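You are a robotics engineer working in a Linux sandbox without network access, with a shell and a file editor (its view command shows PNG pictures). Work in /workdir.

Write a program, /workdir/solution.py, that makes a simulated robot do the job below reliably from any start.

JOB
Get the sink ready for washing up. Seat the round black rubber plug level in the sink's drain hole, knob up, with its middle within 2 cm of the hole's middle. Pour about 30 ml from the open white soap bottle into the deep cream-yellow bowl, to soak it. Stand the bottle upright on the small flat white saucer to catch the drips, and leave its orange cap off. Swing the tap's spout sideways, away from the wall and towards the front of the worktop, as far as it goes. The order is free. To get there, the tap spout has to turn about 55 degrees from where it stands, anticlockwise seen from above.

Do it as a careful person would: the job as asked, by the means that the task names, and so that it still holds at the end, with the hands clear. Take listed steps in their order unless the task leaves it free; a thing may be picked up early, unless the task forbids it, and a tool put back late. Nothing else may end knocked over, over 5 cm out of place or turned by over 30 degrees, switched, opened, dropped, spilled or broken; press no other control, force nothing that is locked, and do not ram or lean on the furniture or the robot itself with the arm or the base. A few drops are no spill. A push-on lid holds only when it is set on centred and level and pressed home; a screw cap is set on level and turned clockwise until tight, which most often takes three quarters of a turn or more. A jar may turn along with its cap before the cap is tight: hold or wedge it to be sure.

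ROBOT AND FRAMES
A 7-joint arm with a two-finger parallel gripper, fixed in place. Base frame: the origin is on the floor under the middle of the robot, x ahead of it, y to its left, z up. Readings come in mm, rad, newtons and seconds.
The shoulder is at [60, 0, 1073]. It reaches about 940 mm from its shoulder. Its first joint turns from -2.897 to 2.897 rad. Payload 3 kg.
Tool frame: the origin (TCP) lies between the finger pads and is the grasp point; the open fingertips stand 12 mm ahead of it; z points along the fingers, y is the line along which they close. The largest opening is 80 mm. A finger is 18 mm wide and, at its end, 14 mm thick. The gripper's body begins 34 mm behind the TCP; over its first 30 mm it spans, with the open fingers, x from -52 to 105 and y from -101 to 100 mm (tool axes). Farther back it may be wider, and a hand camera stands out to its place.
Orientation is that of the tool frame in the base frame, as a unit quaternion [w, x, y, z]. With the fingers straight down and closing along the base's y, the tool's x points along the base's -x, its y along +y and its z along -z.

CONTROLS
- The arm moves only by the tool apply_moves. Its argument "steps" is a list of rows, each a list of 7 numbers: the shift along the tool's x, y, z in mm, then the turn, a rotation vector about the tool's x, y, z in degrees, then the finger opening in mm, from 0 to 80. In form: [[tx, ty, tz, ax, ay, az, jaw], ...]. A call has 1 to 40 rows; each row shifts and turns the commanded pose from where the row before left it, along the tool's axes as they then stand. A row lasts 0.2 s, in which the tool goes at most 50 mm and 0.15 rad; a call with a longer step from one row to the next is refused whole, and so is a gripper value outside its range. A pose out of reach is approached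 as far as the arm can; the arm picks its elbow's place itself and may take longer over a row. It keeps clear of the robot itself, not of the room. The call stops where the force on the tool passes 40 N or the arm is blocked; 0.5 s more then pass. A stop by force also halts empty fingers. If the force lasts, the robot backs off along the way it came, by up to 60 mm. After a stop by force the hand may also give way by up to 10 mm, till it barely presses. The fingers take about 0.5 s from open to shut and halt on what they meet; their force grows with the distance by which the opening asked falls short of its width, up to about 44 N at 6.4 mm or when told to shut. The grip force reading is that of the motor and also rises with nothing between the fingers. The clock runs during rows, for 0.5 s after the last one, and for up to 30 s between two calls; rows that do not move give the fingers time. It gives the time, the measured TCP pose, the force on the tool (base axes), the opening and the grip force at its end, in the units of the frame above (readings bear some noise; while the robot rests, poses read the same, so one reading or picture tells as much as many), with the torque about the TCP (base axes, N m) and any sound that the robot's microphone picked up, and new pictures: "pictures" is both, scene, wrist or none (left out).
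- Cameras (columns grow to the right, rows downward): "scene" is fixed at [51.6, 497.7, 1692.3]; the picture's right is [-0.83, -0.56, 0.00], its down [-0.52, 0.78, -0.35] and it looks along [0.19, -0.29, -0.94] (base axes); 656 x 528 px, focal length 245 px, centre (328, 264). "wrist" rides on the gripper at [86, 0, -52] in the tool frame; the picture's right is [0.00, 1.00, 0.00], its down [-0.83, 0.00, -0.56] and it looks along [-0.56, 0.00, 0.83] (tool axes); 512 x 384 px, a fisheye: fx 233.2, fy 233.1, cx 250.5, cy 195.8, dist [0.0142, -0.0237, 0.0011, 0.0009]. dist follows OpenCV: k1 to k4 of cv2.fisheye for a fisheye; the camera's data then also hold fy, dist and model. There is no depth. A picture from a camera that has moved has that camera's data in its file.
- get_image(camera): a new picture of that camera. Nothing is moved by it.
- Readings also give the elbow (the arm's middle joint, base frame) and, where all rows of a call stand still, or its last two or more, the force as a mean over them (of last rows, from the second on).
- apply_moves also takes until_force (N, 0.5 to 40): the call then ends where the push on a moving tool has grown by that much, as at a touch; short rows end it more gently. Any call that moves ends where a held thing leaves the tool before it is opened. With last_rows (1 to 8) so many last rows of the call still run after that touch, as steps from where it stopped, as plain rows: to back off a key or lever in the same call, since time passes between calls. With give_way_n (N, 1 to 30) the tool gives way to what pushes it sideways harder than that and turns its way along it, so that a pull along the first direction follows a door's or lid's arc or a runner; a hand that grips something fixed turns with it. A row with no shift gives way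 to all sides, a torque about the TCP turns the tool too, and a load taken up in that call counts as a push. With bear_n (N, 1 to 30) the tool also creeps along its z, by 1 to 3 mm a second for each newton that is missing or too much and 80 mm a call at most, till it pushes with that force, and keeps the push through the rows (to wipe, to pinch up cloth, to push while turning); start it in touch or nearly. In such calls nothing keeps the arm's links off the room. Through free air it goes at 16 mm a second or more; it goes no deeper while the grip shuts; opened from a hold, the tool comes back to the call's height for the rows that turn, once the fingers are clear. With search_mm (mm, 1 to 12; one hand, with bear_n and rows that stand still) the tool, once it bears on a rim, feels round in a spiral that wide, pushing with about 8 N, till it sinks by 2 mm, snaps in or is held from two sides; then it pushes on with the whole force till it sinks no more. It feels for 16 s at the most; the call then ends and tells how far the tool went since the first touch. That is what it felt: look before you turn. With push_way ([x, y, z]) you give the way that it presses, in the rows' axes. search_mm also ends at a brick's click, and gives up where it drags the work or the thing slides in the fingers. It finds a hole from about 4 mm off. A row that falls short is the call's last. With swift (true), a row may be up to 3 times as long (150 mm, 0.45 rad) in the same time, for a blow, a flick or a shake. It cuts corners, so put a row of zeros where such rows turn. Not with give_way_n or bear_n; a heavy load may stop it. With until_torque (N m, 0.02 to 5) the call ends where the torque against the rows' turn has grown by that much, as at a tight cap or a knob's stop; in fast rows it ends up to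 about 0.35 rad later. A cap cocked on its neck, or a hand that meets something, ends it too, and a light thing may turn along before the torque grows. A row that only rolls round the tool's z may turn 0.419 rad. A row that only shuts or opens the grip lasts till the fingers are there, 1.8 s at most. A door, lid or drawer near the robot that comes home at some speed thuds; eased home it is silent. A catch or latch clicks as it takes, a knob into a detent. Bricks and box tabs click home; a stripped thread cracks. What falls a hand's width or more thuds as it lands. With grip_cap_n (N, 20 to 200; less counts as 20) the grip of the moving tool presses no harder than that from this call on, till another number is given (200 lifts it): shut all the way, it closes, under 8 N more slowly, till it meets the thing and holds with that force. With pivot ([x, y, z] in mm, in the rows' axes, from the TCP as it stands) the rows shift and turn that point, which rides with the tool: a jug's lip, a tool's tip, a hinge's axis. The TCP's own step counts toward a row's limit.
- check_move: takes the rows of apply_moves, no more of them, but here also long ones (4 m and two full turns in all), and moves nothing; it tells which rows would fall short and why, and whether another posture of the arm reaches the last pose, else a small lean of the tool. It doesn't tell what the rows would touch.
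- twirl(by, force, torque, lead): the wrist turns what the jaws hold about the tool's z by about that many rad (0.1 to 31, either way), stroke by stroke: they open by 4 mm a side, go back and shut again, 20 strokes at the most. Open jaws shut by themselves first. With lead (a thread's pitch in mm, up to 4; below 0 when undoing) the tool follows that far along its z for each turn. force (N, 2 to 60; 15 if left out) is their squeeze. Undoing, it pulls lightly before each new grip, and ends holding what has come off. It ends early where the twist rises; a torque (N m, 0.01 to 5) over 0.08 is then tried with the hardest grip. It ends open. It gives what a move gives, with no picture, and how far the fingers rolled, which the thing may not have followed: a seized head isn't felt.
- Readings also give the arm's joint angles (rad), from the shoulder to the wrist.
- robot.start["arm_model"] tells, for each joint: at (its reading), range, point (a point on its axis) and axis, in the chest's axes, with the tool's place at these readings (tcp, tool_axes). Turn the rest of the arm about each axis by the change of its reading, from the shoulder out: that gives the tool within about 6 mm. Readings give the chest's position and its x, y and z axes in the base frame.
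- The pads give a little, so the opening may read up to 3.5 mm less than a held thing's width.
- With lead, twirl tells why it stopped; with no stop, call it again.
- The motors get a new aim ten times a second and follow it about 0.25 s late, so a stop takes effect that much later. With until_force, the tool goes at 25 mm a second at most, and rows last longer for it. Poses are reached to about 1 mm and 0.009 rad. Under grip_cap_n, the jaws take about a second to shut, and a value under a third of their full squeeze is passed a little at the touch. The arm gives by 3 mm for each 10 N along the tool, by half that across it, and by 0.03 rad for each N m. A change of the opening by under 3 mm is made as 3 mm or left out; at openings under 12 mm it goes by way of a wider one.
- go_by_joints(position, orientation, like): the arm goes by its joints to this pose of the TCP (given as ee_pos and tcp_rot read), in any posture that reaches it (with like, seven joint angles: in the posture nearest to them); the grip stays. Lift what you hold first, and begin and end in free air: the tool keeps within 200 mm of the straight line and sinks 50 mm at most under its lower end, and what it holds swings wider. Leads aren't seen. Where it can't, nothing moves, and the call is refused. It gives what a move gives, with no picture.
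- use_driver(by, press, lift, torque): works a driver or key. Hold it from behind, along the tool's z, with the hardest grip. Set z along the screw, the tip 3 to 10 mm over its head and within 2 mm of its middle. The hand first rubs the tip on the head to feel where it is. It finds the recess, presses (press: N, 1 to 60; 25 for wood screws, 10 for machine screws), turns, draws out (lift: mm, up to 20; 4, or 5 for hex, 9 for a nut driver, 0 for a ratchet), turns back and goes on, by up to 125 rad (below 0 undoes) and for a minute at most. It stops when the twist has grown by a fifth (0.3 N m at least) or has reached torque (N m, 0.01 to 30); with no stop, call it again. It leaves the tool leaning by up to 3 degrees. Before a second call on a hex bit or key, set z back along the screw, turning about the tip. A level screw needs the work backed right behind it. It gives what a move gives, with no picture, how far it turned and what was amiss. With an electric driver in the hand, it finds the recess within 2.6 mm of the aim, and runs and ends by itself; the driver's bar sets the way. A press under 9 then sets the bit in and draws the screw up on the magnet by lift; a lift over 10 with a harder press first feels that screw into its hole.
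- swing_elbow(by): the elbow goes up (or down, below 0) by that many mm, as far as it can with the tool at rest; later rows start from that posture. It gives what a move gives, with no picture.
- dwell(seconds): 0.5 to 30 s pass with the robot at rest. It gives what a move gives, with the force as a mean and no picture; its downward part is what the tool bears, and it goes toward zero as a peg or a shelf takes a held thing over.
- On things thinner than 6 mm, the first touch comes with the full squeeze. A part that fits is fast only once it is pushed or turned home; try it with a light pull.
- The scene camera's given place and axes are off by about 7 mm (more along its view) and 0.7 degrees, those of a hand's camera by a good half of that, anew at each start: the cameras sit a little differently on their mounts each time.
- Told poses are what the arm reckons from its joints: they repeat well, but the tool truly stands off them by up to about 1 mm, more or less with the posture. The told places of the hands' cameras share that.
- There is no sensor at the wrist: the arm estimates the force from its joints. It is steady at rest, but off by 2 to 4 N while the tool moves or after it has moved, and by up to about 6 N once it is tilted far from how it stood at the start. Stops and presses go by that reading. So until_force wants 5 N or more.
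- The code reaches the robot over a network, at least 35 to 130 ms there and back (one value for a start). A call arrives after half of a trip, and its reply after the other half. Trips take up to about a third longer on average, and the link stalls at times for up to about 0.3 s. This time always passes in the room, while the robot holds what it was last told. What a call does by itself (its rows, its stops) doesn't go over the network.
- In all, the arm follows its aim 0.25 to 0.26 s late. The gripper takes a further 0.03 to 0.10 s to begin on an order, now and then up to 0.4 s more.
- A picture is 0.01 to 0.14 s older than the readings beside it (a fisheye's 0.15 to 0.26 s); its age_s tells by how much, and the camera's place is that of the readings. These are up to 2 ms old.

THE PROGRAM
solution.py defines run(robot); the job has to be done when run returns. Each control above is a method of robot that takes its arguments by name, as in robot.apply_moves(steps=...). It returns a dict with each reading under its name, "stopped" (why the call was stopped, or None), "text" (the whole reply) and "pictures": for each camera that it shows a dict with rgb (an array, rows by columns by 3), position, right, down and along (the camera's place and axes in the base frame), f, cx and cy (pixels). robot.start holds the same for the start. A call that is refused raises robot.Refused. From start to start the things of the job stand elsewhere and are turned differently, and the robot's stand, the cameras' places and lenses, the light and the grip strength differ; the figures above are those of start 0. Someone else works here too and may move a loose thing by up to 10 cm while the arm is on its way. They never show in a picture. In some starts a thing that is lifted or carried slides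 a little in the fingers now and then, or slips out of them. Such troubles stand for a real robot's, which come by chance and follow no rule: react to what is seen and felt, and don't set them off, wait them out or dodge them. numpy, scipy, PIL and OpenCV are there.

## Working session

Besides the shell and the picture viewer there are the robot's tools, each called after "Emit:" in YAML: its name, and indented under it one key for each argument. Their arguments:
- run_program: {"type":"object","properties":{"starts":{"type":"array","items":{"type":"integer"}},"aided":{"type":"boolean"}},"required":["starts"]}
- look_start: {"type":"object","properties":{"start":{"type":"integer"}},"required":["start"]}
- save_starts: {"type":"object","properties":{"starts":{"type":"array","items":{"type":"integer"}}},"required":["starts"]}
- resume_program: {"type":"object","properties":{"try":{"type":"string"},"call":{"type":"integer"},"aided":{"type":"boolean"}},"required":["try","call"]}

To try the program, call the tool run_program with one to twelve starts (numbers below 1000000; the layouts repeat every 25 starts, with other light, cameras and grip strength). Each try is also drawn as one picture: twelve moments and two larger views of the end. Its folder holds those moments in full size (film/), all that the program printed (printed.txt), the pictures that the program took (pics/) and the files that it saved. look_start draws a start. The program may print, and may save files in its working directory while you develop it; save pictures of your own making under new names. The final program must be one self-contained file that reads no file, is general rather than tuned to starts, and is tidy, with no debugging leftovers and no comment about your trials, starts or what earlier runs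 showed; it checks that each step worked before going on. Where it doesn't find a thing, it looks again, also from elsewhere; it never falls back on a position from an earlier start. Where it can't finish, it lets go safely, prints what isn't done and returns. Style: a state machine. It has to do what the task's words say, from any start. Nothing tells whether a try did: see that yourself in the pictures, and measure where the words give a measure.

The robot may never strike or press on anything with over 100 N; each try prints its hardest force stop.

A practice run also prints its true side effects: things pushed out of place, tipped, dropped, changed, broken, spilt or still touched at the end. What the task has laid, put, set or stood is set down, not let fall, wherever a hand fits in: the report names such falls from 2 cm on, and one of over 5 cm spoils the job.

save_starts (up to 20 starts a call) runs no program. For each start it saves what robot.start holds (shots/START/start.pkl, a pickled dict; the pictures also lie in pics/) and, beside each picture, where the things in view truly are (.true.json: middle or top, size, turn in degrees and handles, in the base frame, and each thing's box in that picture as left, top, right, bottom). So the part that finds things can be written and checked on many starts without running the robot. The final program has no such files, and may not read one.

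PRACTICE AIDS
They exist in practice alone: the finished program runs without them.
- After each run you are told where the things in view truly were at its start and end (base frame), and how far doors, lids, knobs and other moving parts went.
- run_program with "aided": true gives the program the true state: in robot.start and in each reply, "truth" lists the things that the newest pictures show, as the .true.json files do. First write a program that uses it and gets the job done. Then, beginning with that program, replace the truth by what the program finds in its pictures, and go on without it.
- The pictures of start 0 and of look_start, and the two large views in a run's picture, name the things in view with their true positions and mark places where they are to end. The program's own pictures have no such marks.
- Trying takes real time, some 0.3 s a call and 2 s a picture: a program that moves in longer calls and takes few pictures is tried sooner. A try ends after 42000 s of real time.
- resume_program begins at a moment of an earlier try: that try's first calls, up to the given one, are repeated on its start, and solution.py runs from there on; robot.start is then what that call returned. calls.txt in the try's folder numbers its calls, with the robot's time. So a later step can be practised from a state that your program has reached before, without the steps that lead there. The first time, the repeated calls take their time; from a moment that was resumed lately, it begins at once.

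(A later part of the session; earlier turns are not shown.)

```bash
cd /workdir && cat src/d_see.py
```

```text
# ---------------------------------------------------------------------------------------------- pictures

class View:
    """One picture. Its layers are logarithms, so that a step in them doesn't depend on the exposure."""

    def __init__(self, picture, room, tool, balls):
        self.room, self.lens, self.tool = room, picture, tool
        self.name = 'wrist' if picture.get('model') == 'fisheye' else 'scene'
        axes = np.transpose([picture['right'], picture['down'], picture['along']])
        self.told = pose(Rotation.from_matrix(axes).as_matrix(), picture['position'])
        colour = np.log(cv2.GaussianBlur(picture['rgb'].astype(np.float32), (0, 0), 0.7) + 12)
        self.layers = {'light': colour.mean(2), 'warm': colour[..., 0] - colour[..., 2], 'red': colour[..., 0]}
        self.clear = self.unblocked(*balls)
        self.rises = {}

    @property
    def camera(self):
        return inv(self.room.frame) @ self.told @ self.room.mounts[self.name]

    def unblocked(self, centres, radii):
        """The part of the picture that lies within the lens's circle and that the balls don't hide."""
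        rows, columns = self.layers['light'].shape
        u, v = np.meshgrid(np.arange(1.5, columns, 4) - self.lens['cx'], np.arange(1.5, rows, 4) - self.lens['cy'])
        out = np.hypot(u, v) / self.lens['f'] + 1e-9
        angle = out if self.name == 'wrist' else np.arctan(out)
        rays = vectors(u, v, out * self.lens['f'] / np.tan(angle))
        centres = transform(inv(self.camera), centres)
        edge = np.sqrt(np.maximum((centres ** 2).sum(1) - radii ** 2, 1))
        clear = (rays / norm(rays, axis=-1, keepdims=True) @ centres.T < edge).all(-1) & (angle < 1.07)
        return cv2.resize(clear.astype(np.float32), (columns, rows))

    def project(self, points, camera=None):
        x, y, z = np.moveaxis(transform(inv(self.camera if camera is None else camera), points), -1, 0)
        if self.name == 'wrist':
            out = np.hypot(x, y) + 1e-9
            angle = np.minimum(np.arctan2(out, z), 1.5)
            scale = angle * np.polyval([*self.lens['dist'][::-1], 1], angle ** 2) / out
        else:
            scale = 1 / np.maximum(z, 1e-3)
        return np.stack([self.lens['cx'] + self.lens['f'] * scale * x,
                         self.lens['cy'] + self.lens.get('fy', self.lens['f']) * scale * y], -1)

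    def hide(self, points):
        """Leaves out what lies behind a convex thing."""
        cover = np.zeros_like(self.clear)
        cv2.fillConvexPoly(cover, cv2.convexHull(self.project(points).reshape(-1, 2).astype(np.int32)), 1)
        self.clear = self.clear * (1 - cv2.dilate(cover, np.ones((7, 7))))

    def sees(self, pixels):
        return sample(self.clear, pixels) > 0.9

    def rise(self, layer, blur):
        """The direction in which a layer rises, of length 1 at a clear edge and 0 where it is even."""
        if (layer, blur) not in self.rises:
            slope = np.dstack(np.gradient(cv2.GaussianBlur(self.layers[layer], (0, 0), blur))[::-1])
            self.rises[layer, blur] = slope / np.hypot(norm(slope, axis=2, keepdims=True), 0.027 / np.sqrt(blur))
        return self.rises[layer, blur]

    def agreement(self, edges, blur=0.8):
        """For edges (layer, points): how much of them has the layer rising to its right, and how much is in view."""
        total, seen = [], []
        for layer, points in edges:
            pixels = self.project(points)
            seen.append(self.sees(pixels))
            total.append((sample(self.rise(layer, blur), pixels) * right_of(pixels)).sum(-1) * seen[-1])
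        return np.concatenate(total, -1).mean(-1), np.concatenate(seen, -1).mean(-1)

    def sharpness(self, pixels):
        """How clearly the light changes across a curve at each of its pixels, either way."""
        return np.abs((sample(self.rise('light', 0.8), pixels) * right_of(pixels)).sum(-1))

    def snap(self, layer, pixels, reach):
        """The steepest rise within reach of each pixel of an edge: its place, direction and weight."""
        across, offsets = right_of(pixels), np.arange(-reach - 1, reach + 1.1, 0.25)
        line = pixels[:, None] + offsets[:, None] * across[:, None]
        levels = sample(self.layers[layer], line)
        slope = np.maximum(levels[:, 8:] - levels[:, :-8], 0) * np.exp(-(offsets[4:-4] / reach) ** 2 / 2)
        peak = slope.max(1)
        near = np.abs(offsets[4:-4] - offsets[4:-4][slope.argmax(1), None]) < 2
        shares = np.maximum(slope - 0.6 * peak[:, None], 0) * near + 1e-9
        offset = shares @ offsets[4:-4] / shares.sum(1)
        return pixels + offset[:, None] * across, across, self.sees(line).all(1) * peak / (peak + 0.06)


def sample(image, pixels):
    flat = np.clip(pixels, -9, 9999).reshape(-1, 2).astype(np.float32)
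    block = np.pad(flat, ((0, -len(flat) % 1024), (0, 0))).reshape(-1, 1024, 2)
    values = cv2.remap(image, block, None, cv2.INTER_LINEAR)
    return values.reshape((-1,) + image.shape[2:])[:len(flat)].reshape(pixels.shape[:-1] + image.shape[2:])


def right_of(pixels):
    """Unit vectors to the right of a curve in a picture."""
    along = np.gradient(pixels, axis=-2)
    return along[..., ::-1] * (-1, 1) / (norm(along, axis=-1, keepdims=True) + 1e-9)


def fit_edges(curves, spreads, reaches):
    """The parameters, near 0 within their spreads, that lay curves (view, layer, pixels) on edges in their pictures."""
    best = np.zeros(len(spreads))
    for reach in reaches:
        targets, across, weights = map(np.concatenate, zip(*[view.snap(layer, pixels, reach)
                                                             for view, layer, pixels in curves(best)]))

        def misses(values):
            off = ((np.concatenate([pixels for _, _, pixels in curves(values)]) - targets) * across).sum(1)
            softened = np.sign(off) * np.sqrt(np.log1p((off * 4 / reach) ** 2)) * reach / 4
            return np.r_[weights * softened, values / spreads]

        best = least_squares(misses, best, x_scale=spreads, max_nfev=12).x
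    return best


def nudge(values):
    """A small change of pose, from three shifts and three turns in degrees."""
    return pose(rotation_by(np.radians(values[3:])), values[:3])


# ---------------------------------------------------------------------------------------------- finding the sink

def sink_guess(views):
    """The sink's frame, in the views' present one, where a steel plate in a wooden worktop fits best; and how well."""
    cell, half = 12.0, 160
    x, y = np.meshgrid(*[np.arange(-half, half + 1) * cell] * 2)
    wood = np.zeros(x.shape, np.float32)
    for view in views:
        pixels = view.project(vectors(x, y, WORKTOP))
        near = norm(vectors(x, y, WORKTOP) - place_of(view.camera), axis=-1) < 2.6 * (view.camera[2, 3] - WORKTOP)
        warm, light = (sample(view.layers[layer], pixels) for layer in ('warm', 'light'))
        wood += np.tanh(np.minimum(6 * (warm - 0.65), 4 * (light - 4.0))) * view.sees(pixels) * near
    wood, best = np.clip(wood, -1, 1), (-np.inf, None)
    x, y = x[60:-60, 60:-60], y[60:-60, 60:-60]
    for heading in np.arange(-180, 180, 2.0):
        out, along, _ = np.moveaxis(transform(turn(Z, -heading), vectors(x, y, 0)), -1, 0)
        plate = np.maximum(np.abs(out - np.mean(PLATE_X)) - np.ptp(PLATE_X) / 2,
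                           np.abs(along - np.mean(PLATE_Y)) - np.ptp(PLATE_Y) / 2)
        pattern = np.where((plate > 0) & (out > FRONT) & (out < WALL), 1.0, -0.35) * (np.abs(plate - 30) < 130)
        fit = cv2.matchTemplate(wood, (pattern / np.abs(pattern).sum()).astype(np.float32), cv2.TM_CCORR)
        places = vectors(*np.meshgrid(*[np.arange(-60, 61) * cell] * 2), 0)
        fit[transform(turn(Z, -heading), places)[..., 0] < -FRONT] = -1
        if fit.max() > best[0]:
            best = fit.max(), upright(places.reshape(-1, 3)[fit.argmax()], heading)
    return best[1], best[0]


def plate_edges():
    corners = vectors(np.take(PLATE_X, [0, 1, 1, 0, 0]), np.take(PLATE_Y, [0, 0, 1, 1, 0]), PLATE - 0.5)
    return [('warm', a + np.linspace(0.06, 0.94, int(norm(b - a) / 12))[:, None] * (b - a))
            for a, b in zip(corners, corners[1:])]


def settle_sink(room, views, reaches):
    """Corrects the sink's frame and the cameras' mounts by the edges of the plate, and tells how well they fit."""
    edges, frame = plate_edges(), room.frame

    def adopt(values):
        room.frame = frame @ upright((*values[:2], 0), values[2])
        room.mounts = {'wrist': nudge(values[3:9]), 'scene': nudge(values[9:])}

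    def curves(values):
        adopt(values)
        return [(view, layer, view.project(points)) for view in views for layer, points in edges]

    adopt(fit_edges(curves, np.r_[30, 30, 3, [4] * 3, [0.4] * 3, [6] * 3, [0.6] * 3], reaches))
    total, seen = np.sum([view.agreement(edges) for view in views], 0)
    return total / (seen + 0.05)


def sight_balls(jaw):
    """Balls in the tool's frame that cover what the hand hides from its own camera."""
    palm = [(2, y, -53, 22) for y in np.linspace(-85, 85, 18)]
    fingers = [(0, side * (jaw / 2 + out), z, r) for side in (-1, 1)
               for out, z, r in ((6, 4, 13), (8, -8, 14), (16, -20, 15), (20, -32, 17), (8, -34, 14))]
    return np.array(palm + fingers, float)


# ---------------------------------------------------------------------------------------------- finding things

# Arcs (layer, radius, height, from, to, points), in degrees anticlockwise from the side that faces the camera.
# The layer rises outwards across an anticlockwise arc and inwards across a clockwise one.
ARCS = {'bottle': [('warm', 16.1, 171.5, -75, 75, 10), ('warm', 18.7, 170.2, 85, -85, 12),
                   ('light', 14.3, 187.5, -170, 170, 12)],
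        'bowl': [('warm', 66.3, 57.3, -175, 175, 36)],
        'saucer': [('warm', 63.0, 20.0, -175, 175, 36)],
        'plug': [('light', 31.5, 1.8, -84, 84, 14), ('light', 31.2, 5.2, 96, 264, 14)],
        'seated plug': [('light', 31.2, 5.2, 80, 280, 20), ('light', 9.6, 26.5, 175, -175, 14)],
        'plug on black': [('light', 31.5, 1.8, 60, -60, 16), ('light', 8.6, 26.5, -175, 175, 14)],
        'cap': [('warm', 18.2, 0.5, 80, -80, 8), ('warm', 18.5, 13.0, 260, 100, 8)],
        'drain': [('light', 22.6, 0.0, -175, 175, 24), ('light', 19.0, 0.0, 175, -175, 24),
                  ('light', 41.6, 0.5, -175, 175, 24)],
        'black drain': [('light', 41.0, 0.5, -175, 175, 36)],
        'held bottle': [('light', 14.3, 188.0, -175, 175, 30), ('light', 16.0, 188.0, 175, -175, 30),
                        ('warm', 18.7, 170.2, 45, -45, 10)],
        'held plug': [('light', 31.5, 1.8, -80, 80, 30)]}
BOTTLE_FLANKS = [((30.3, 12.0), (30.3, 105.0)), ((30.3, 122.0), (19.2, 158.0))]

# Where each thing is sought, as corners and a height.
COUNTER = ((FRONT, -1050), (320, -170))
GROUNDS = {'bowl': [(*COUNTER, PLATE)], 'saucer': [(*COUNTER, WORKTOP)], 'bottle': [(*COUNTER, PLATE)],
           'cap': [((-180, -570), (210, -200), PLATE)],
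           'plug': [((FRONT, -690), (270, -170), PLATE), ((-130, -140), (140, 140), BASIN_FLOOR)]}


def edges_of(name, poses, view):
    """The edges (layer, points) that a thing shows in a view, for each of its poses."""
    x, y, z = np.moveaxis(transform(inv(poses), place_of(view.camera)[None]), -1, 0)

    def points(radius, height, degrees):
        angle = np.arctan2(y, x) + np.radians(degrees)
        return transform(poses, vectors(radius * np.cos(angle), radius * np.sin(angle), height))

    edges = [(layer, points(radius, height, np.linspace(*span))) for layer, radius, height, *span in ARCS[name]]
    for low, high in BOTTLE_FLANKS if name == 'bottle' else []:
        (radius, height), slope = np.linspace(low, high, 6).T, (high[0] - low[0]) / (high[1] - low[1])
        aside = np.degrees(np.arccos(np.clip((radius + slope * (z - height)) / (np.hypot(x, y) + 1e-6), -1, 1)))
        edges += [('light', points(radius, height, -aside)), ('light', points(radius, height, aside)[..., ::-1, :])]
    return edges


def likeness(name, poses, views, blur=0.8):
    """How well the views show a thing at each pose, from about 0 to 1."""
    total, seen = np.sum([view.agreement(edges_of(name, poses, view), blur) for view in views], 0)
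    return total / (seen + 0.2 * np.sqrt(len(views)))


def search(name, views, low, high, step, attitude=np.eye(4)):
    """The place between two corners where the views show a thing best, and how well they do."""
    places = vectors(*combinations(*[np.arange(a, b + 0.1, step) for a, b in zip(low, high)]))
    scores = np.concatenate([likeness(name, upright(part) @ attitude, views)
                             for part in np.array_split(places, len(places) // 4000 + 1)])
    best = places[scores.argmax()]
    seen = refine(name, views, lambda values: upright(best + (*values, 0)) @ attitude, [4, 4])
    return place_of(seen @ inv(attitude)), likeness(name, seen, views)


def search_near(name, views, place, reach, step=2.0):
    return search(name, views, place - (reach, reach, 0), place + (reach, reach, 0), step)


def seek(name, views, attitude=np.eye(4)):
    """The best place for a thing on all its grounds, and how well the views show it there."""
    return max((search(name, views, (*low, height), (*high, height), 3.0, attitude)
                for low, high, height in GROUNDS[name]), key=lambda found: found[1])


def upset_attitude(heading):
    """How the disc of an upset plug lies: aslant with the knob at a heading or, with none, flat on the knob."""
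    slant = np.eye(4) if heading is None else turn(Z, heading) @ turn(Y, -45)
    return shift(z=UPSET_HEIGHT) @ slant @ shift(z=-3.5)


def refine(name, views, pose_at, spreads, reaches=(4, 2)):
    """The pose, of those that pose_at gives for small parameters, that lays a thing's edges on the pictures."""
    def curves(values):
        return [(view, layer, view.project(points))
                for view in views for layer, points in edges_of(name, pose_at(values), view)]

    return pose_at(fit_edges(curves, np.array(spreads, float), reaches))


def circle(radius, height=0.0, count=48):
    angle = np.linspace(0, 2 * np.pi, count, endpoint=False)
    return vectors(radius * np.cos(angle), radius * np.sin(angle), height)


def held_grip(name, view, grip, spans):
    """How a thing sits in the fingers, and how well that is seen.

    It is sought around a grip, within spans of its shifts ahead, aside and up and of its turn between the pads.
    """
    tool = inv(view.room.frame) @ view.tool

    def pose_at(values):
        ahead, aside, up, pivot = values
        return tool @ turn(Y, pivot) @ inv(grip) @ shift(ahead, aside, up)

    grid = np.array(combinations(*[np.arange(low, high + 0.1, 0.75) for low, high in spans]))
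    best = grid[:, (likeness('held ' + name, pose_at(grid), [view], 2.5) - 0.005 * norm(grid, axis=0)).argmax()]
    spreads = [2 if high > low else 0.2 for low, high in spans]
    seen = refine('held ' + name, [view], lambda values: pose_at(best + values), spreads, (5, 3))
    return inv(seen) @ tool, likeness('held ' + name, seen, [view], 1.5)


def chrome_is_black(views):
    """Whether the chrome mirrors a dark room. The edges of the drain's slots and of the knob are then reversed."""
    return contrast('light', np.array([circle(36, BASIN_FLOOR), circle(50, BASIN_FLOOR)]), views) > 0.65


def plug_in_drain(views, black):
    """The pose of the plug at the drain, where it may have tipped, and how well the views show a dark disc there."""
    def pose_at(values):
        x, y, *tip = values
        return pose(rotation_by(np.radians(vectors(*tip, 0))), vectors(x, y, PLUG_SEAT))

    name, allowance = ('plug on black', 0.1) if black else ('seated plug', 0)
    grid = np.array(combinations(*[np.arange(-18, 18.1, 2)] * 2, *[np.arange(-24, 24.1, 8)] * 2))
    best = grid[:, likeness(name, pose_at(grid), views, 1.5).argmax()]
    seen = refine(name, views, lambda values: pose_at(best + values), [2, 2, 5, 5])
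    return seen, (likeness(name, seen, views) + allowance) * (darkness(seen, views) > 0.5)


def knob_at_drain(views):
    """Where close views show the knob of the plug at the drain: a sharp ring, light or dark, on smooth rubber."""
    places, scores = vectors(*combinations(*[np.arange(-22, 23)] * 2), PLUG_SEAT + 26), 0
    rings = np.array([circle(radius, count=32) for radius in (8.5, 10, 15, 17)])
    for view in views:
        pixels = view.project(places[:, None, None] + rings)
        edges = view.sharpness(pixels)
        scores += ((edges[:, :2].max(1) - edges[:, 2:].mean(1)) * view.sees(pixels).all(1)).mean(-1)
    return places[scores.argmax(), :2]


def contrast(layer, rings, views):
    """How much a layer rises from an inner ring of points to an outer one."""
    steps = []
    for view in views:
        pixels = view.project(rings)
        inner, outer = sample(view.layers[layer], pixels)
        steps += list((outer - inner)[view.sees(pixels).all(0)])
    return np.median(steps or [0])


def darkness(plug, views):
    """How much darker the disc of a plug at a pose is than what lies around it."""
    return contrast('light', transform(plug, np.array([circle(25, 5), circle(52, -10)])), views)


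def spout_heading(views):
    """The heading at which the views show both edges of the spout best, and how well they do."""
    headings, total, seen = np.arange(SPOUT_BACK - 10, SPOUT_FRONT + 10, 0.5), 0, 0
    for view in views:
        view.hide(TAP + np.vstack([circle(12, 940), circle(12, 1080)]))
        for a, b, radius in SPOUT:
            axis = transform(upright(TAP, headings), np.linspace(a, b, 17)[4:-1])
            aside = np.cross(np.gradient(axis, axis=1), axis - place_of(view.camera))
            aside *= radius / norm(aside, axis=-1, keepdims=True)
            pixels = view.project(np.array([axis - aside, axis + aside]))
            edges, in_view = view.sharpness(pixels), view.sees(pixels).all(0)
            total, seen = total + (edges.min(0) * in_view).mean(-1), seen + in_view.mean(-1)
    scores = total / (seen + 0.4)
    return headings[scores.argmax()], scores.max()


# ---------------------------------------------------------------------------------------------- watching the soap

def neck_warmth(view, bottle, side):
    """How warm in colour the low side of the tilted bottle's neck is; it drops as the blue soap runs in."""
    angle, height = combinations(np.radians(side + np.arange(-24, 25, 6)), np.arange(166, 185, 2))
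    wall = transform(bottle, vectors(MOUTH_RADIUS * np.cos(angle), MOUTH_RADIUS * np.sin(angle), height))
    return np.percentile(sample(view.layers['warm'], view.project(wall)), 15)


def soap_in_bowl(view, bowl):
    """The soap in the bowl in ml, from the radius of the strongest ring that is darker and bluer inside."""
    radii = np.arange(12, 58, 0.5)
    pixels = view.project(bowl + 14 * Z + radii[:, None, None] * circle(1, count=72))
    red, warm, seen = sample(view.layers['red'], pixels), sample(view.layers['warm'], pixels), view.sees(pixels)
    radii, seen = radii[2:-2], seen[4:] & seen[:-4]
    steps = np.clip(np.minimum(red[4:] - red[:-4], 2 * (warm[4:] - warm[:-4])), 0, 1)
    steps = (steps * seen).sum(1) / (seen.sum(1) + 6)
    if steps.max() < 0.14:
        return 0.0
    shares = np.maximum(steps - 0.6 * steps.max(), 0) * (np.abs(radii - radii[steps.argmax()]) < 3)
    radius = np.average(radii, weights=shares)
    if contrast('warm', bowl + np.array([circle(radius - 9, 14), circle(radius + 4, 14)]), [view]) < 0.48:
        radius -= 4.2  # A pool that looks pale has a wide, thin fringe.
    return max(2.6 * (radius - 29.6), 1.0)
```

```bash
cd /workdir && cat src/c_plan.py; cat exp/dev.py; ls exp
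```

```text
# ---------------------------------------------------------------------------------------------- planning

class Room:
    """What stands where, and how far points are from it. The spout and the bottle may be anywhere until seen."""

    def __init__(self, mast):
        self.frame = np.eye(4)
        self.things = {}
        self.spout = None
        self.mast = pose(np.eye(3), mast)
        self.mounts = {'wrist': np.eye(4), 'scene': np.eye(4)}

    def distance(self, points, without=None, slack=0.0):
        """Distances to the nearest obstacle; slack is added to those from the worktop and the basin."""
        height = points[..., 2]
        inside = 60 - outside(np.abs(points[..., :2] - (5, 0)) - (85, 90))
        basin = np.minimum(outside(np.stack([inside, height - PLATE], -1)), height - BASIN_FLOOR)
        worktop = outside(np.stack([FRONT - points[..., 0], height - PLATE], -1))
        rods = LEVER + [(TAP + 900 * Z, TAP + 975 * Z, 24), (TAP + 975 * Z, TAP + 1095 * Z, 16),
                        (*transform(inv(self.frame), POST), 35)]
        if without != 'spout':
            headings = np.linspace(SPOUT_BACK, SPOUT_FRONT, 5) if self.spout is None else [self.spout]
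            rods += [(*transform(upright(TAP, heading), np.array([a, b])), radius + 4)
                     for heading in headings for a, b, radius in SPOUT]
        boxes = CUPBOARDS + ([] if 'bottle' in self.things else [((FRONT, -1000, 0), (WALL, -180, 1100))])
        distances = [np.maximum(worktop, basin) + slack, WALL - points[..., 0], drum_distance(points, *KETTLE),
                     norm(points - place_of(inv(self.frame) @ self.mast), axis=-1) - 40]
        distances += [outside(np.maximum(low - points, points - high)) for low, high in boxes]
        distances += [rod_distance(points, *rod) for rod in rods]
        distances += [drum_distance(points, place, *drum) for name, place in self.things.items()
                      for drum in OUTLINES[name] if name != without]
        return np.min(distances, 0)

    def hand_gap(self, tools, jaw, without=None, slack=0.0):
        """The room that the hand alone has."""
        balls = hand_balls(jaw)
        return (self.distance(transform(tools, balls[:, :3]), without, slack) - balls[:, 3]).min(-1)


def hand_balls(jaw):
    """Balls (x, y, z, radius) that fill the hand, its camera and its fingers."""
    palm = [(0, y, z, r) for y in np.linspace(-82, 82, 7) for z, r in ((-53, 20), (-76, 24))]
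    flange = [(0, 0, -118, 44), (0, -42, -126, 34), (-14, -68, -120, 24), (14, -68, -120, 24), (0, 75, -106, 14)]
    flange += [(0, 0, z, 48) for z in (-150, -185, -220, -255)]
    box = [(-37, y, z, 17) for y in (-12, 12) for z in (-61, -82)]
    camera = [(91, 0, -69, 21), (62, 0, -84, 12), (42, 0, -95, 12)]
    fingers = [(0, side * (jaw / 2 + out), z, r) for side in (-1, 1)
               for out, z, r in ((7, 2, 9), (8, -12, 10), (14, -28, 13))]
    return np.array(palm + flange + box + camera + fingers, float)


LOAD_BALLS = {'bottle': np.array([(0, 0, 32, 24), (0, 0, 65, 24), (0, 0, 100, 24), (0, 0, 135, 20), (0, 0, 172, 11.0)]),
              'plug': np.array([(20 * np.cos(a), 20 * np.sin(a), 12, 8) for a in np.arange(6) * np.pi / 3])}
FINGER_BALLS = len(hand_balls(0)) - 6
LEAST_GAP = 2.0
Grasp = namedtuple('Grasp', 'hold heading grip hover cost')


class Planner:
    """Rates many moves at once by how well they keep off the room and off the joints' ends."""

    EFFORT = np.array([2, 2, 2, 1.5, 0.8, 0.8, 0.5]) * 0.15

    def __init__(self, start, room):
        self.room = room
        self.random = np.random.default_rng(0)
        model = start['arm_model']
        self.chest = pose(np.transpose(start['chest axes']), start['chest position'])
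        self.rest, (self.low, self.high) = np.array(model['at']), np.transpose(model['range'])
        self.points, self.axes = np.array(model['point']), np.array(model['axis'])
        self.axes /= norm(self.axes, axis=1, keepdims=True)
        self.rest_tool = pose(Rotation.from_matrix(np.transpose(model['tool_axes'])).as_matrix(), model['tcp'])
        p, a = self.points, self.axes
        balls = [(2, p[1] + t * (p[2] - p[1]), 62) for t in (0.4, 0.7, 1)]
        balls += [(3, p[3] + t * a[3], 60) for t in (-55, 0, 55)]
        balls += [(4, p[4] - back * a[4] + aside * a[5], r) for back, aside, r in (
            (330, 0, 60), (280, 0, 60), (225, 0, 60), (180, 50, 45), (130, 82, 35), (90, 88, 35), (50, 92, 35),
            (0, 82, 50), (0, 35, 52), (0, -5, 52))]
        self.ball_links, self.ball_places, self.ball_radii = (np.array(column) for column in zip(*balls))

    def links(self, q):
        link, links = inv(self.room.frame) @ self.chest, []
        for point, axis, angle in zip(self.points, self.axes, (q - self.rest).T):
            rotation = rotation_by(angle[:, None] * axis)
            link = link @ pose(rotation, point - rotation @ point)
            links.append(link)
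        return stack(links)

    def tool(self, q):
        return self.links(q)[:, 6] @ self.rest_tool

    def solve(self, goals, q, rounds):
        """The postures next to q that reach the goals, and which of them do."""
        for left in range(rounds, -1, -1):
            links = self.links(q)
            tool = links[:, 6] @ self.rest_tool
            miss = np.hstack([(place_of(goals) - place_of(tool)) / 300,
                              rotvec_of(goals[..., :3, :3] @ tool[:, :3, :3].swapaxes(1, 2))])
            size = norm(miss, axis=1)
            if not left:
                return q, size < 0.01
            axes = np.einsum('njab,jb->nja', links[..., :3, :3], self.axes)
            points = np.einsum('njab,jb->nja', links[..., :3, :3], self.points) + place_of(links)
            slopes = np.concatenate([np.cross(axes, place_of(tool)[:, None] - points) / 300, axes], 2)
            miss *= np.minimum(1, 0.5 / (size + 1e-9))[:, None]
            change = slopes @ np.linalg.solve(slopes.swapaxes(1, 2) @ slopes + 2e-3 * np.eye(6), miss[..., None])
            q = np.clip(q + change[..., 0], self.low, self.high)

    def postures(self, goals, count):
        """Up to count postures for each goal, with the numbers of their goals."""
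        which = np.repeat(np.arange(len(goals)), count)
        middle, span = (self.low + self.high) / 2, (self.high - self.low) / 2
        seeds = middle + span * self.random.uniform(-1, 1, (len(which), 7)) * (0.5, 0.4, 0.4, 0.5, 0.8, 0.7, 0.9)
        q, reached = self.solve(goals[which], seeds, 30)
        return q[reached], which[reached]

    def balls(self, q, jaw):
        links = self.links(q)
        arm, hand = links[:, self.ball_links], hand_balls(jaw)
        arm = np.einsum('nbij,bj->nbi', arm[..., :3, :3], self.ball_places) + place_of(arm)
        centres = np.hstack([arm, transform(links[:, 6] @ self.rest_tool, hand[:, :3])])
        return centres, np.r_[self.ball_radii, hand[:, 3]]

    def gaps(self, q, jaw, name=None, load=None):
        """The room left to each ball and joint. The thing named is no obstacle, and is carried at the poses load."""
        centres, radii = self.balls(q, jaw)
        if load is not None:
            centres = np.hstack([centres, transform(load, LOAD_BALLS[name][:, :3])])
            radii = np.r_[radii, LOAD_BALLS[name][:, 3]]
        slack = 25.0 * (np.arange(len(radii)) >= len(self.ball_radii) + FINGER_BALLS) if name else 0.0
        return np.hstack([self.room.distance(centres, name, slack) - radii,
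                          100 * (np.minimum(q - self.low, self.high - q) - 0.04)])

    def follow(self, q, paths, jaw, name=None, grips=None, lenient=True):
        """The cost of taking the tool along paths, and the postures at their ends.

        If lenient, a ball or joint that is short of room at the start may stay so, but not get shorter of it.
        """
        q, effort = q.copy(), np.zeros(len(q))
        least = self.gaps(q, jaw, name, None if grips is None else self.tool(q) @ inv(grips))
        lacking = np.maximum(2 * LEAST_GAP - least, 0) * lenient
        least += lacking
        for goals in paths.swapaxes(0, 1):
            on = least.min(1) > LEAST_GAP
            if not on.any():
                break
            new, reached = self.solve(goals[on], q[on], 3)
            gaps = self.gaps(new, jaw, name, None if grips is None else goals[on] @ inv(grips[on]))
            least[on] = np.minimum(least[on], (gaps + lacking[on]) * reached[:, None])
            lacking[on] = np.clip(2 * LEAST_GAP - gaps, 0, lacking[on])
            effort[on] += self.effort(new - q[on])
            q[on] = new
        return risk(least) + effort, q

    def way_out(self, q, jaw, backwards=False):
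        """The retreat that leads from a posture into the open, going well back if asked; and the posture there."""
        ways = back, rise, out = np.array(combinations([0, 55, WITHDRAWAL], [0, 60, 120, 200, 280], [0, 100]))
        routes = retreat(self.tool(q[None])[0], *ways)
        cost, ends = self.follow(np.tile(q, (len(back), 1)), interpolate(routes, 25, 18), jaw)
        cost += 0.5 * np.maximum(50 - self.gaps(ends, jaw)[:, :-7].min(1), 0)
        cost += 0.06 * np.maximum(OPEN_HEIGHT - routes[:, -1, 2, 3], 0)
        cost += 0.006 * (back + rise + out) - 0.06 * backwards * back
        return ways[:, cost.argmin()], ends[cost.argmin()]

    def detour(self, q, goal, jaw, least_spread):
        """Postures that lead from q to goal, by a short way through one posture in between that keeps well clear."""
        ends = np.array([q, goal])
        end_centres, end_gaps = self.balls(ends, jaw)[0], self.gaps(ends, jaw)[:, :-7]

        def clear(postures, clearance):
            centres, radii = self.balls(postures, jaw)
            near_ends = np.minimum(0.8 * end_gaps, end_gaps - 3) + 0.1 * norm(centres[:, None] - end_centres, axis=-1)
            return (self.room.distance(centres) - radii > np.minimum(near_ends.min(1), clearance)).all(1)

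        spread = np.linspace(least_spread, 0.7, 600)[:, None] * self.random.normal(size=(600, 7))
        vias = np.clip(ends.mean(0) + spread, self.low + 0.1, self.high - 0.1)
        vias = vias[np.argsort(self.effort(vias - q) + self.effort(goal - vias))]
        for clearance in (60, 40, 25):
            for via in vias[clear(vias, clearance)]:
                if all(clear(self.stages([q, via, goal], step), clearance).all() for step in (0.05, 0.006)):
                    return self.stages(ends if np.allclose(via, ends.mean(0)) else [q, via, goal], 0.2)
        raise Setback('no free way for the arm')

    def effort(self, change):
        return norm(change * self.EFFORT, axis=-1)

    def stages(self, corners, effort):
        """Postures along straight lines between corners, no more than an effort apart."""
        return np.vstack([np.linspace(a, b, int(self.effort(b - a) / effort) + 2)[1:]
                          for a, b in zip(corners, corners[1:])])

    def carry(self, q, grips, hold, routes, release):
        """Costs [posture, route] of taking a held thing along routes, and the postures at their first keys."""
        shape = len(q), len(routes)
        q, grips = np.repeat(q, shape[1], 0), np.repeat(grips, shape[1], 0)
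        routes = np.tile(routes, (shape[0], 1, 1, 1))
        there = interpolate(lead_in(self.tool(q) @ inv(grips), routes[:, 0]), 35, 15, grips)
        cost, first = self.follow(q, there, hold.width, hold.name, grips)
        on = np.isfinite(cost)
        if on.any():
            along = interpolate(routes[on], 35, 18, grips[on])
            more, q = self.follow(first[on], along, hold.width, hold.name, grips[on])
            if release:
                away = interpolate(retreat(along[:, -1], WITHDRAWAL, 0, 0)[:, :2], 40, 18)
                more += self.follow(q, away, hold.opening, hold.name, lenient=False)[0]
            cost[on] += more
        cost += 0.06 * np.maximum(routes[:, 0, 2, 3] - PLATE - 20, 0)  # What is carried low can't fall far.
        return cost.reshape(shape), first.reshape(shape + (7,))

    def pick(self, now, hold, tasks, headings):
        """The best grasp by which a thing is taken up so that the tasks (routes, release) can follow, if any."""
        heading, which = combinations(headings, np.arange(len(hold.grips)))
        grips = hold.grips[which]
        grasps = upright(self.room.things[hold.name], heading) @ grips
        free = np.flatnonzero(self.room.hand_gap(grasps, hold.opening, hold.name, 25) > LEAST_GAP)
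        if not len(free):
            return None
        q, which = self.postures(grasps[free], 1500 // (len(free) + 30))
        which = free[which]
        if len(q):
            backwards = interpolate(approach(hold, grasps[which])[:, [-1, 1, 0]], 25, 18)
            cost, hover = self.follow(q, backwards, hold.opening, hold.name, lenient=False)
            cost += 0.5 * self.effort(hover - now)
            source = cheapest(cost, which, 1, 36)
            q, cost = q[source], cost[source]
        for routes, release in tasks:
            if not len(q):
                break
            more, first = self.carry(q, grips[which[source]], hold, routes, release)
            more = (cost[:, None] + more).ravel()
            best = cheapest(more, np.repeat(source, len(routes)), 2, 16)
            q, cost, source = first.reshape(-1, 7)[best], more[best], source[best // len(routes)]
        if not len(q):
            return None
        return Grasp(hold, heading[which[source[0]]], grips[which[source[0]]], hover[source[0]], cost[0])


def risk(gaps, reach=8):
    each = np.exp(-np.maximum(gaps, 0) / reach)
    return np.where(gaps.min(1) > LEAST_GAP, 20 * each.max(1) + 4 * each.sum(1), np.inf)


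def cheapest(costs, groups, each, count):
    """The numbers of the lowest finite costs, with only so many from each group."""
    chosen, taken = [], {}
    for index in np.argsort(costs)[:np.isfinite(costs).sum()]:
        taken[groups[index]] = taken.get(groups[index], 0) + 1
        if taken[groups[index]] <= each:
            chosen.append(index)
    return np.array(chosen[:count], int)


# ---------------------------------------------------------------------------------------------- grips and routes

HEADINGS = np.arange(-180.0, 180.0, 15.0)
APPROACH_KEYS = 5
WITHDRAWAL = 110.0
OPEN_HEIGHT = 1170.0  # Above all that stands by the sink.
SET_DOWN = 12.0  # The last stretch down is felt.
CARRY_HEIGHTS = (978.0, 1030.0)


def grips_at(height, tilts, rolls):
    return shift(z=height) @ lean(*combinations(tilts, rolls))


# The ways to hold a thing: its name, the fingers' opening before and on it, and the grips to choose from.
Hold = namedtuple('Hold', 'name opening width grips')
BY_BODY = Hold('bottle', 80, 58, grips_at(110, [70], [180]))
BY_NECK = Hold('bottle', 70, 34, grips_at(177, [10, 25, 40, 55], [180]))
BY_KNOB = Hold('plug', 44, 19, grips_at(KNOB_HEIGHT, [0, 10, 20], [0, 180]))
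BY_KNOB_ASLANT = Hold('plug', 44, 19, grips_at(KNOB_HEIGHT + 1, [25, 35, 45, 55], [0, 180]))
BY_RIM = Hold('plug', 80, 63, grips_at(UPSET_HEIGHT, [-55, -45, -30, -20, -10], [0, 180]) @ shift(z=-3))
TURN_OVER = shift(z=UPSET_HEIGHT + 6) @ turn(Y, -75) @ shift(z=-UPSET_HEIGHT)  # Lifts the knob of an upset plug.


def approach(hold, grasps):
    """Key poses of the tool from a hover to the grasp."""
    far = grasps @ shift(z=-125)
    return stack([shift(z=90 if hold.name == 'bottle' else 30) @ far, far, grasps @ shift(z=-85),
                  grasps @ shift(z=-55), grasps])


def retreat(tool, back, rise, out):
    """Key poses of a tool that goes back along its fingers, and then up and away from the wall."""
    behind = tool @ shift(z=-back)
    return stack([tool, behind, shift(x=-out, z=rise) @ behind])


def lead_in(start, goal):
    """Key poses of a held thing that rises to the goal's height before it goes across."""
    rise = np.maximum(place_of(goal)[..., 2] - place_of(start)[..., 2], 0)
    return stack([start, shift(z=rise) @ start, goal])


def put_routes(place, heights):
    heading, height = combinations(HEADINGS, heights)
    return stack([upright(vectors(place[0], place[1], height), heading), upright(place + SET_DOWN * Z, heading)])


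def drain_routes():
    heading, x, height = combinations(HEADINGS, [-110, -65], [PLATE + 16, 975])
    return stack([upright(vectors(x, -240, height), heading), upright(vectors(x, -20, PLATE + 16), heading),
                  upright(vectors(x / 2, 0, 850), heading), upright((0, 0, PLUG_SEAT + 45), heading),
                  upright((0, 0, PLUG_SEAT + SET_DOWN), heading)])


def free_routes(room, name):
    """Routes to near spots on the drainer where the thing is easy to take."""
    spots = vectors(*combinations(np.arange(-130, 61, 24), np.arange(-540, -225, 24), [PLATE]))
    beside = room.distance(spots + 8 * Z, name, np.inf) - OUTLINES[name][0][0]
    hold = BY_BODY if name == 'bottle' else BY_KNOB
    grasps = upright(spots[:, None, None], HEADINGS[::2, None]) @ hold.grips
    worth = np.minimum(room.hand_gap(grasps, hold.opening, name, np.inf).max((1, 2)), 35) + np.minimum(beside, 30)
    worth -= 0.1 * norm(spots - room.things[name], axis=1)
    cells = [tuple(cell) for cell in spots // 72]
    best = cheapest(np.where(beside > 12, -worth, np.inf), cells, 1, 4)
    return np.concatenate([put_routes(spots[k], (PLATE + 13,) + CARRY_HEIGHTS) for k in best])


def pouring_pose(bowl, heading, side, tilt, foot=CARRY_HEIGHTS[0]):
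    """The bottle's pose with its lip over the bowl, tilted towards a side of the hand's heading."""
    slope = np.radians(tilt)
    height = np.maximum(foot + MOUTH_HEIGHT * np.cos(slope) + 16 * np.sin(slope), bowl[2] + 105)
    lip = upright(vectors(bowl[0], bowl[1], height), heading + side) @ shift(x=12)
    return lip @ turn(Y, tilt) @ shift(-MOUTH_RADIUS, 0, -MOUTH_HEIGHT) @ turn(Z, -side)


POUR_HEADINGS, POUR_SIDES, POUR_FEET = combinations(HEADINGS, [-45.0, 45.0], CARRY_HEIGHTS)


def pour_routes(bowl):
    return stack([pouring_pose(bowl, POUR_HEADINGS, POUR_SIDES, 0, POUR_FEET)]
                 + [pouring_pose(bowl, POUR_HEADINGS, POUR_SIDES, tilt) for tilt in range(0, 97, 16)])


def spout_routes(heading):
    """Routes of the tool that comes down astride the spout, swings it to the front and leaves; and their grips."""
    aside, tilt, roll = combinations([0, -30, 30], [0, 15, 30], [0, 180])
    grips = shift(x=150, z=1110) @ turn(X, aside) @ turn(Z, 180) @ lean(tilt, roll)
    arc = upright(TAP, np.linspace(heading, SPOUT_FRONT + 2, 7)) @ grips[:, None]
    return np.concatenate([arc[:, :1] @ shift(z=-80), arc, arc[:, -1:] @ shift(z=-80)], 1), grips


def lookouts(swerve):
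    """For each of three views over the basin, the worktop and the drainer: tool poses that give it, best first."""
    more, slant, aside = combinations([0, 60, 120], [0, 12], [0, -25, 25])
    return [upright(vectors(-170 - more / 2, -150 - more, 1230), swerve + aside) @ lean(slant),
            upright(vectors(-170 - more / 2, -650 + more, 1200), aside - swerve) @ lean(slant),
            upright(vectors(-30 - more, -400, 1230), 90 + 4 * swerve + aside) @ lean(25 + slant, 180)]

# ======== development wrapper
import pickle, traceback, time as _time
NAMES={'bottle':'dish soap bottle','bowl':'yellow cereal bowl','saucer':'saucer','plug':'sink plug','cap':'lid'}
np.set_printoptions(precision=1,suppress=True,linewidth=220)
LOG=open('log.txt','w',buffering=1); _print=print
def log(*a): _print(*a,file=LOG)
def print(*a): log('PRINT',*a); _print(*[str(x)[:110] for x in a])
class Spy:
    def __init__(s,robot):
        s.robot=robot; s.start=robot.start; s.Refused=robot.Refused; s.T={}; s.pics=[]; s.tag='start'; s.job=None; s.n=0; s.calls=0; s.true=None; s.note(robot.start,'start')
    def K(s): return s.job.room.frame if s.job else np.eye(4)
    def note(s,r,what):
        for x in r.get('truth') or []: s.T[x['name']]=x
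        if s.true is None and 'kitchen sink bowl' in s.T:
            k=s.T['kitchen sink bowl']; s.true=upright([*k['top'][:2],0],k['yaw']+180)
        if 'ee_pos' in r: s.last=r
        r0=s.last; t=inv(s.K())@tool_in(r0)
        if what[:5] not in('dwell',) or r.get('stopped'): log(s.calls,s.tag,what,'t',r0['time'],'p',place_of(t),'z',(t[:3,2]*100).round().astype(int),'F',s.K()[:3,:3].T@r0['force'],'w',r0['grip_width'],r0['gripper_force'],('q %s'%np.degrees(r0['joint angles']).round().astype(int)) if what[:5]=='go_by' else '','pic%d'%s.n if r.get('pictures') else '','STOP '+r['stopped'] if r.get('stopped') else '')
        for c,p in (r.get('pictures') or {}).items():
            d={k:v for k,v in p.items() if k!='rgb'}; d.update(cam=c,n=s.n,tag=s.tag,tool=tool_in(r0),q=r0['joint angles'],width=r0['grip_width'],time=r0['time'],T=dict(s.T),seen=[x['name'] for x in r.get('truth') or []])
            if s.job: d.update(grip=s.job.grip,name=s.job.name,things={k:v.copy() for k,v in s.job.things.items()})
            s.pics.append(d)
        if r.get('pictures'): s.n+=1
    def __getattr__(s,name):
        def call(**kw):
            try: r=getattr(s.robot,name)(**kw)
            except s.Refused as e: log('REFUSED',name,e); raise
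            s.calls+=1; s.note(r,name[:5]+str(len(kw.get('steps',[])))); return r
        return call
    def place(s,name):
        if NAMES.get(name) not in s.T: return None
        x=s.T[NAMES[name]]; return transform(inv(s.K()),np.array([[*x['centre'][:2],x['foot_top_z'][0]]]))[0]
SPY=None
def wrap_state(name):
    f=getattr(Job,name)
    def g(self):
        SPY.tag=name; log('STATE',name,self.goal,*([{k:v.round().astype(int).tolist() for k,v in self.things.items()},self.room.spout] if name=='plan_grasp' else [])); t=_time.process_time()
        try: return f(self)
        finally:
            log('CPU',name,round(_time.process_time()-t,1))
            if name=='plan_grasp' and self.plan: log('PLAN',[k for k,v in globals().items() if v is self.plan.hold][0],self.plan.heading,round(self.plan.cost,1),self.plan.grip[:3,2],'roll',self.plan.grip[1,1].round())
            if name in('survey','find_sink') and SPY.true is not None: e=inv(SPY.true)@self.room.frame; log('FRAME err',place_of(e),round(heading_of(e),2),place_of(self.room.mounts['wrist']))
    g.__name__=name; setattr(Job,name,g)
for _n in 'find_sink survey choose plan_grasp close_in grasp move_clear pour stand_bottle follow_saucer seat_plug swing_spout recover'.split(): wrap_state(_n)
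def wrap_fn(name,fmt):
    f=globals()[name]
    def g(*a,**k):
        r=f(*a,**k); log('  ',name,*fmt(r,*a)); return r
    globals()[name]=g
wrap_fn('search',lambda r,name,views,*a:(name,len(views),r[0],'%.2f'%r[1],'true',SPY.place(name.split()[-1])))
wrap_fn('held_grip',lambda r,name,view,grip,spans:(name,place_of(grip@inv(r[0])),'piv %.1f'%np.degrees(rotvec_of(grip@inv(r[0]))[1]),'%.2f'%r[1]))
wrap_fn('knob_at_drain',lambda r,v:(r,'true',SPY.place('plug'),SPY.T.get('sink plug',{}).get('tilt')))
wrap_fn('chrome_is_black',lambda r,v:(r,))
wrap_fn('plug_in_drain',lambda r,v,b:(place_of(r[0]),'tilt %.1f/%.2f'%(np.degrees(np.arccos(min(1,r[0][2,2]))),r[1]),'true',SPY.place('plug'),SPY.T.get('sink plug',{}).get('tilt')))
wrap_fn('spout_heading',lambda r,v:(r[0],'%.2f'%r[1]))
wrap_fn('soap_in_bowl',lambda r,v,b:('%.1f'%r,b))
wrap_fn('neck_warmth',lambda r,v,b,s:('%.2f'%r,'tilt %.1f'%np.degrees(np.arccos(b[2,2]))))
wrap_fn('settle_sink',lambda r,*a:('%.2f'%r,))
wrap_fn('sink_guess',lambda r,*a:('%.2f'%r[1],))
_lower=Job.lower
def lower(self,over):
    h=_lower(self,over); log('TOUCH',self.name,round(h,1),'true',SPY.place(self.name)); after_lower(self); return h
Job.lower=lower
def after_lower(job): pass
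def before(job): pass
def after(job): pass
def run(robot):
    global SPY
    SPY=Spy(robot); job=None
    try:
        job=SPY.job=Job(SPY); before(job); job.run(); after(job)
    except Exception: log(traceback.format_exc()); _print(traceback.format_exc()[-400:])
    pickle.dump(dict(pics=SPY.pics,frame=job.room.frame,mounts=job.room.mounts,start={k:v for k,v in robot.start.items() if k!='pictures'}),open('meta.pkl','wb'))
d1.py
d2.py
d3.py
dev.py
e1.py
e2.py
e3.py
e4.py
e5.py
e6.py
e7.py
e8.py
kin.py
lib0.py
lib1.py
x_level.py
x_press.py
x_resume.py
```

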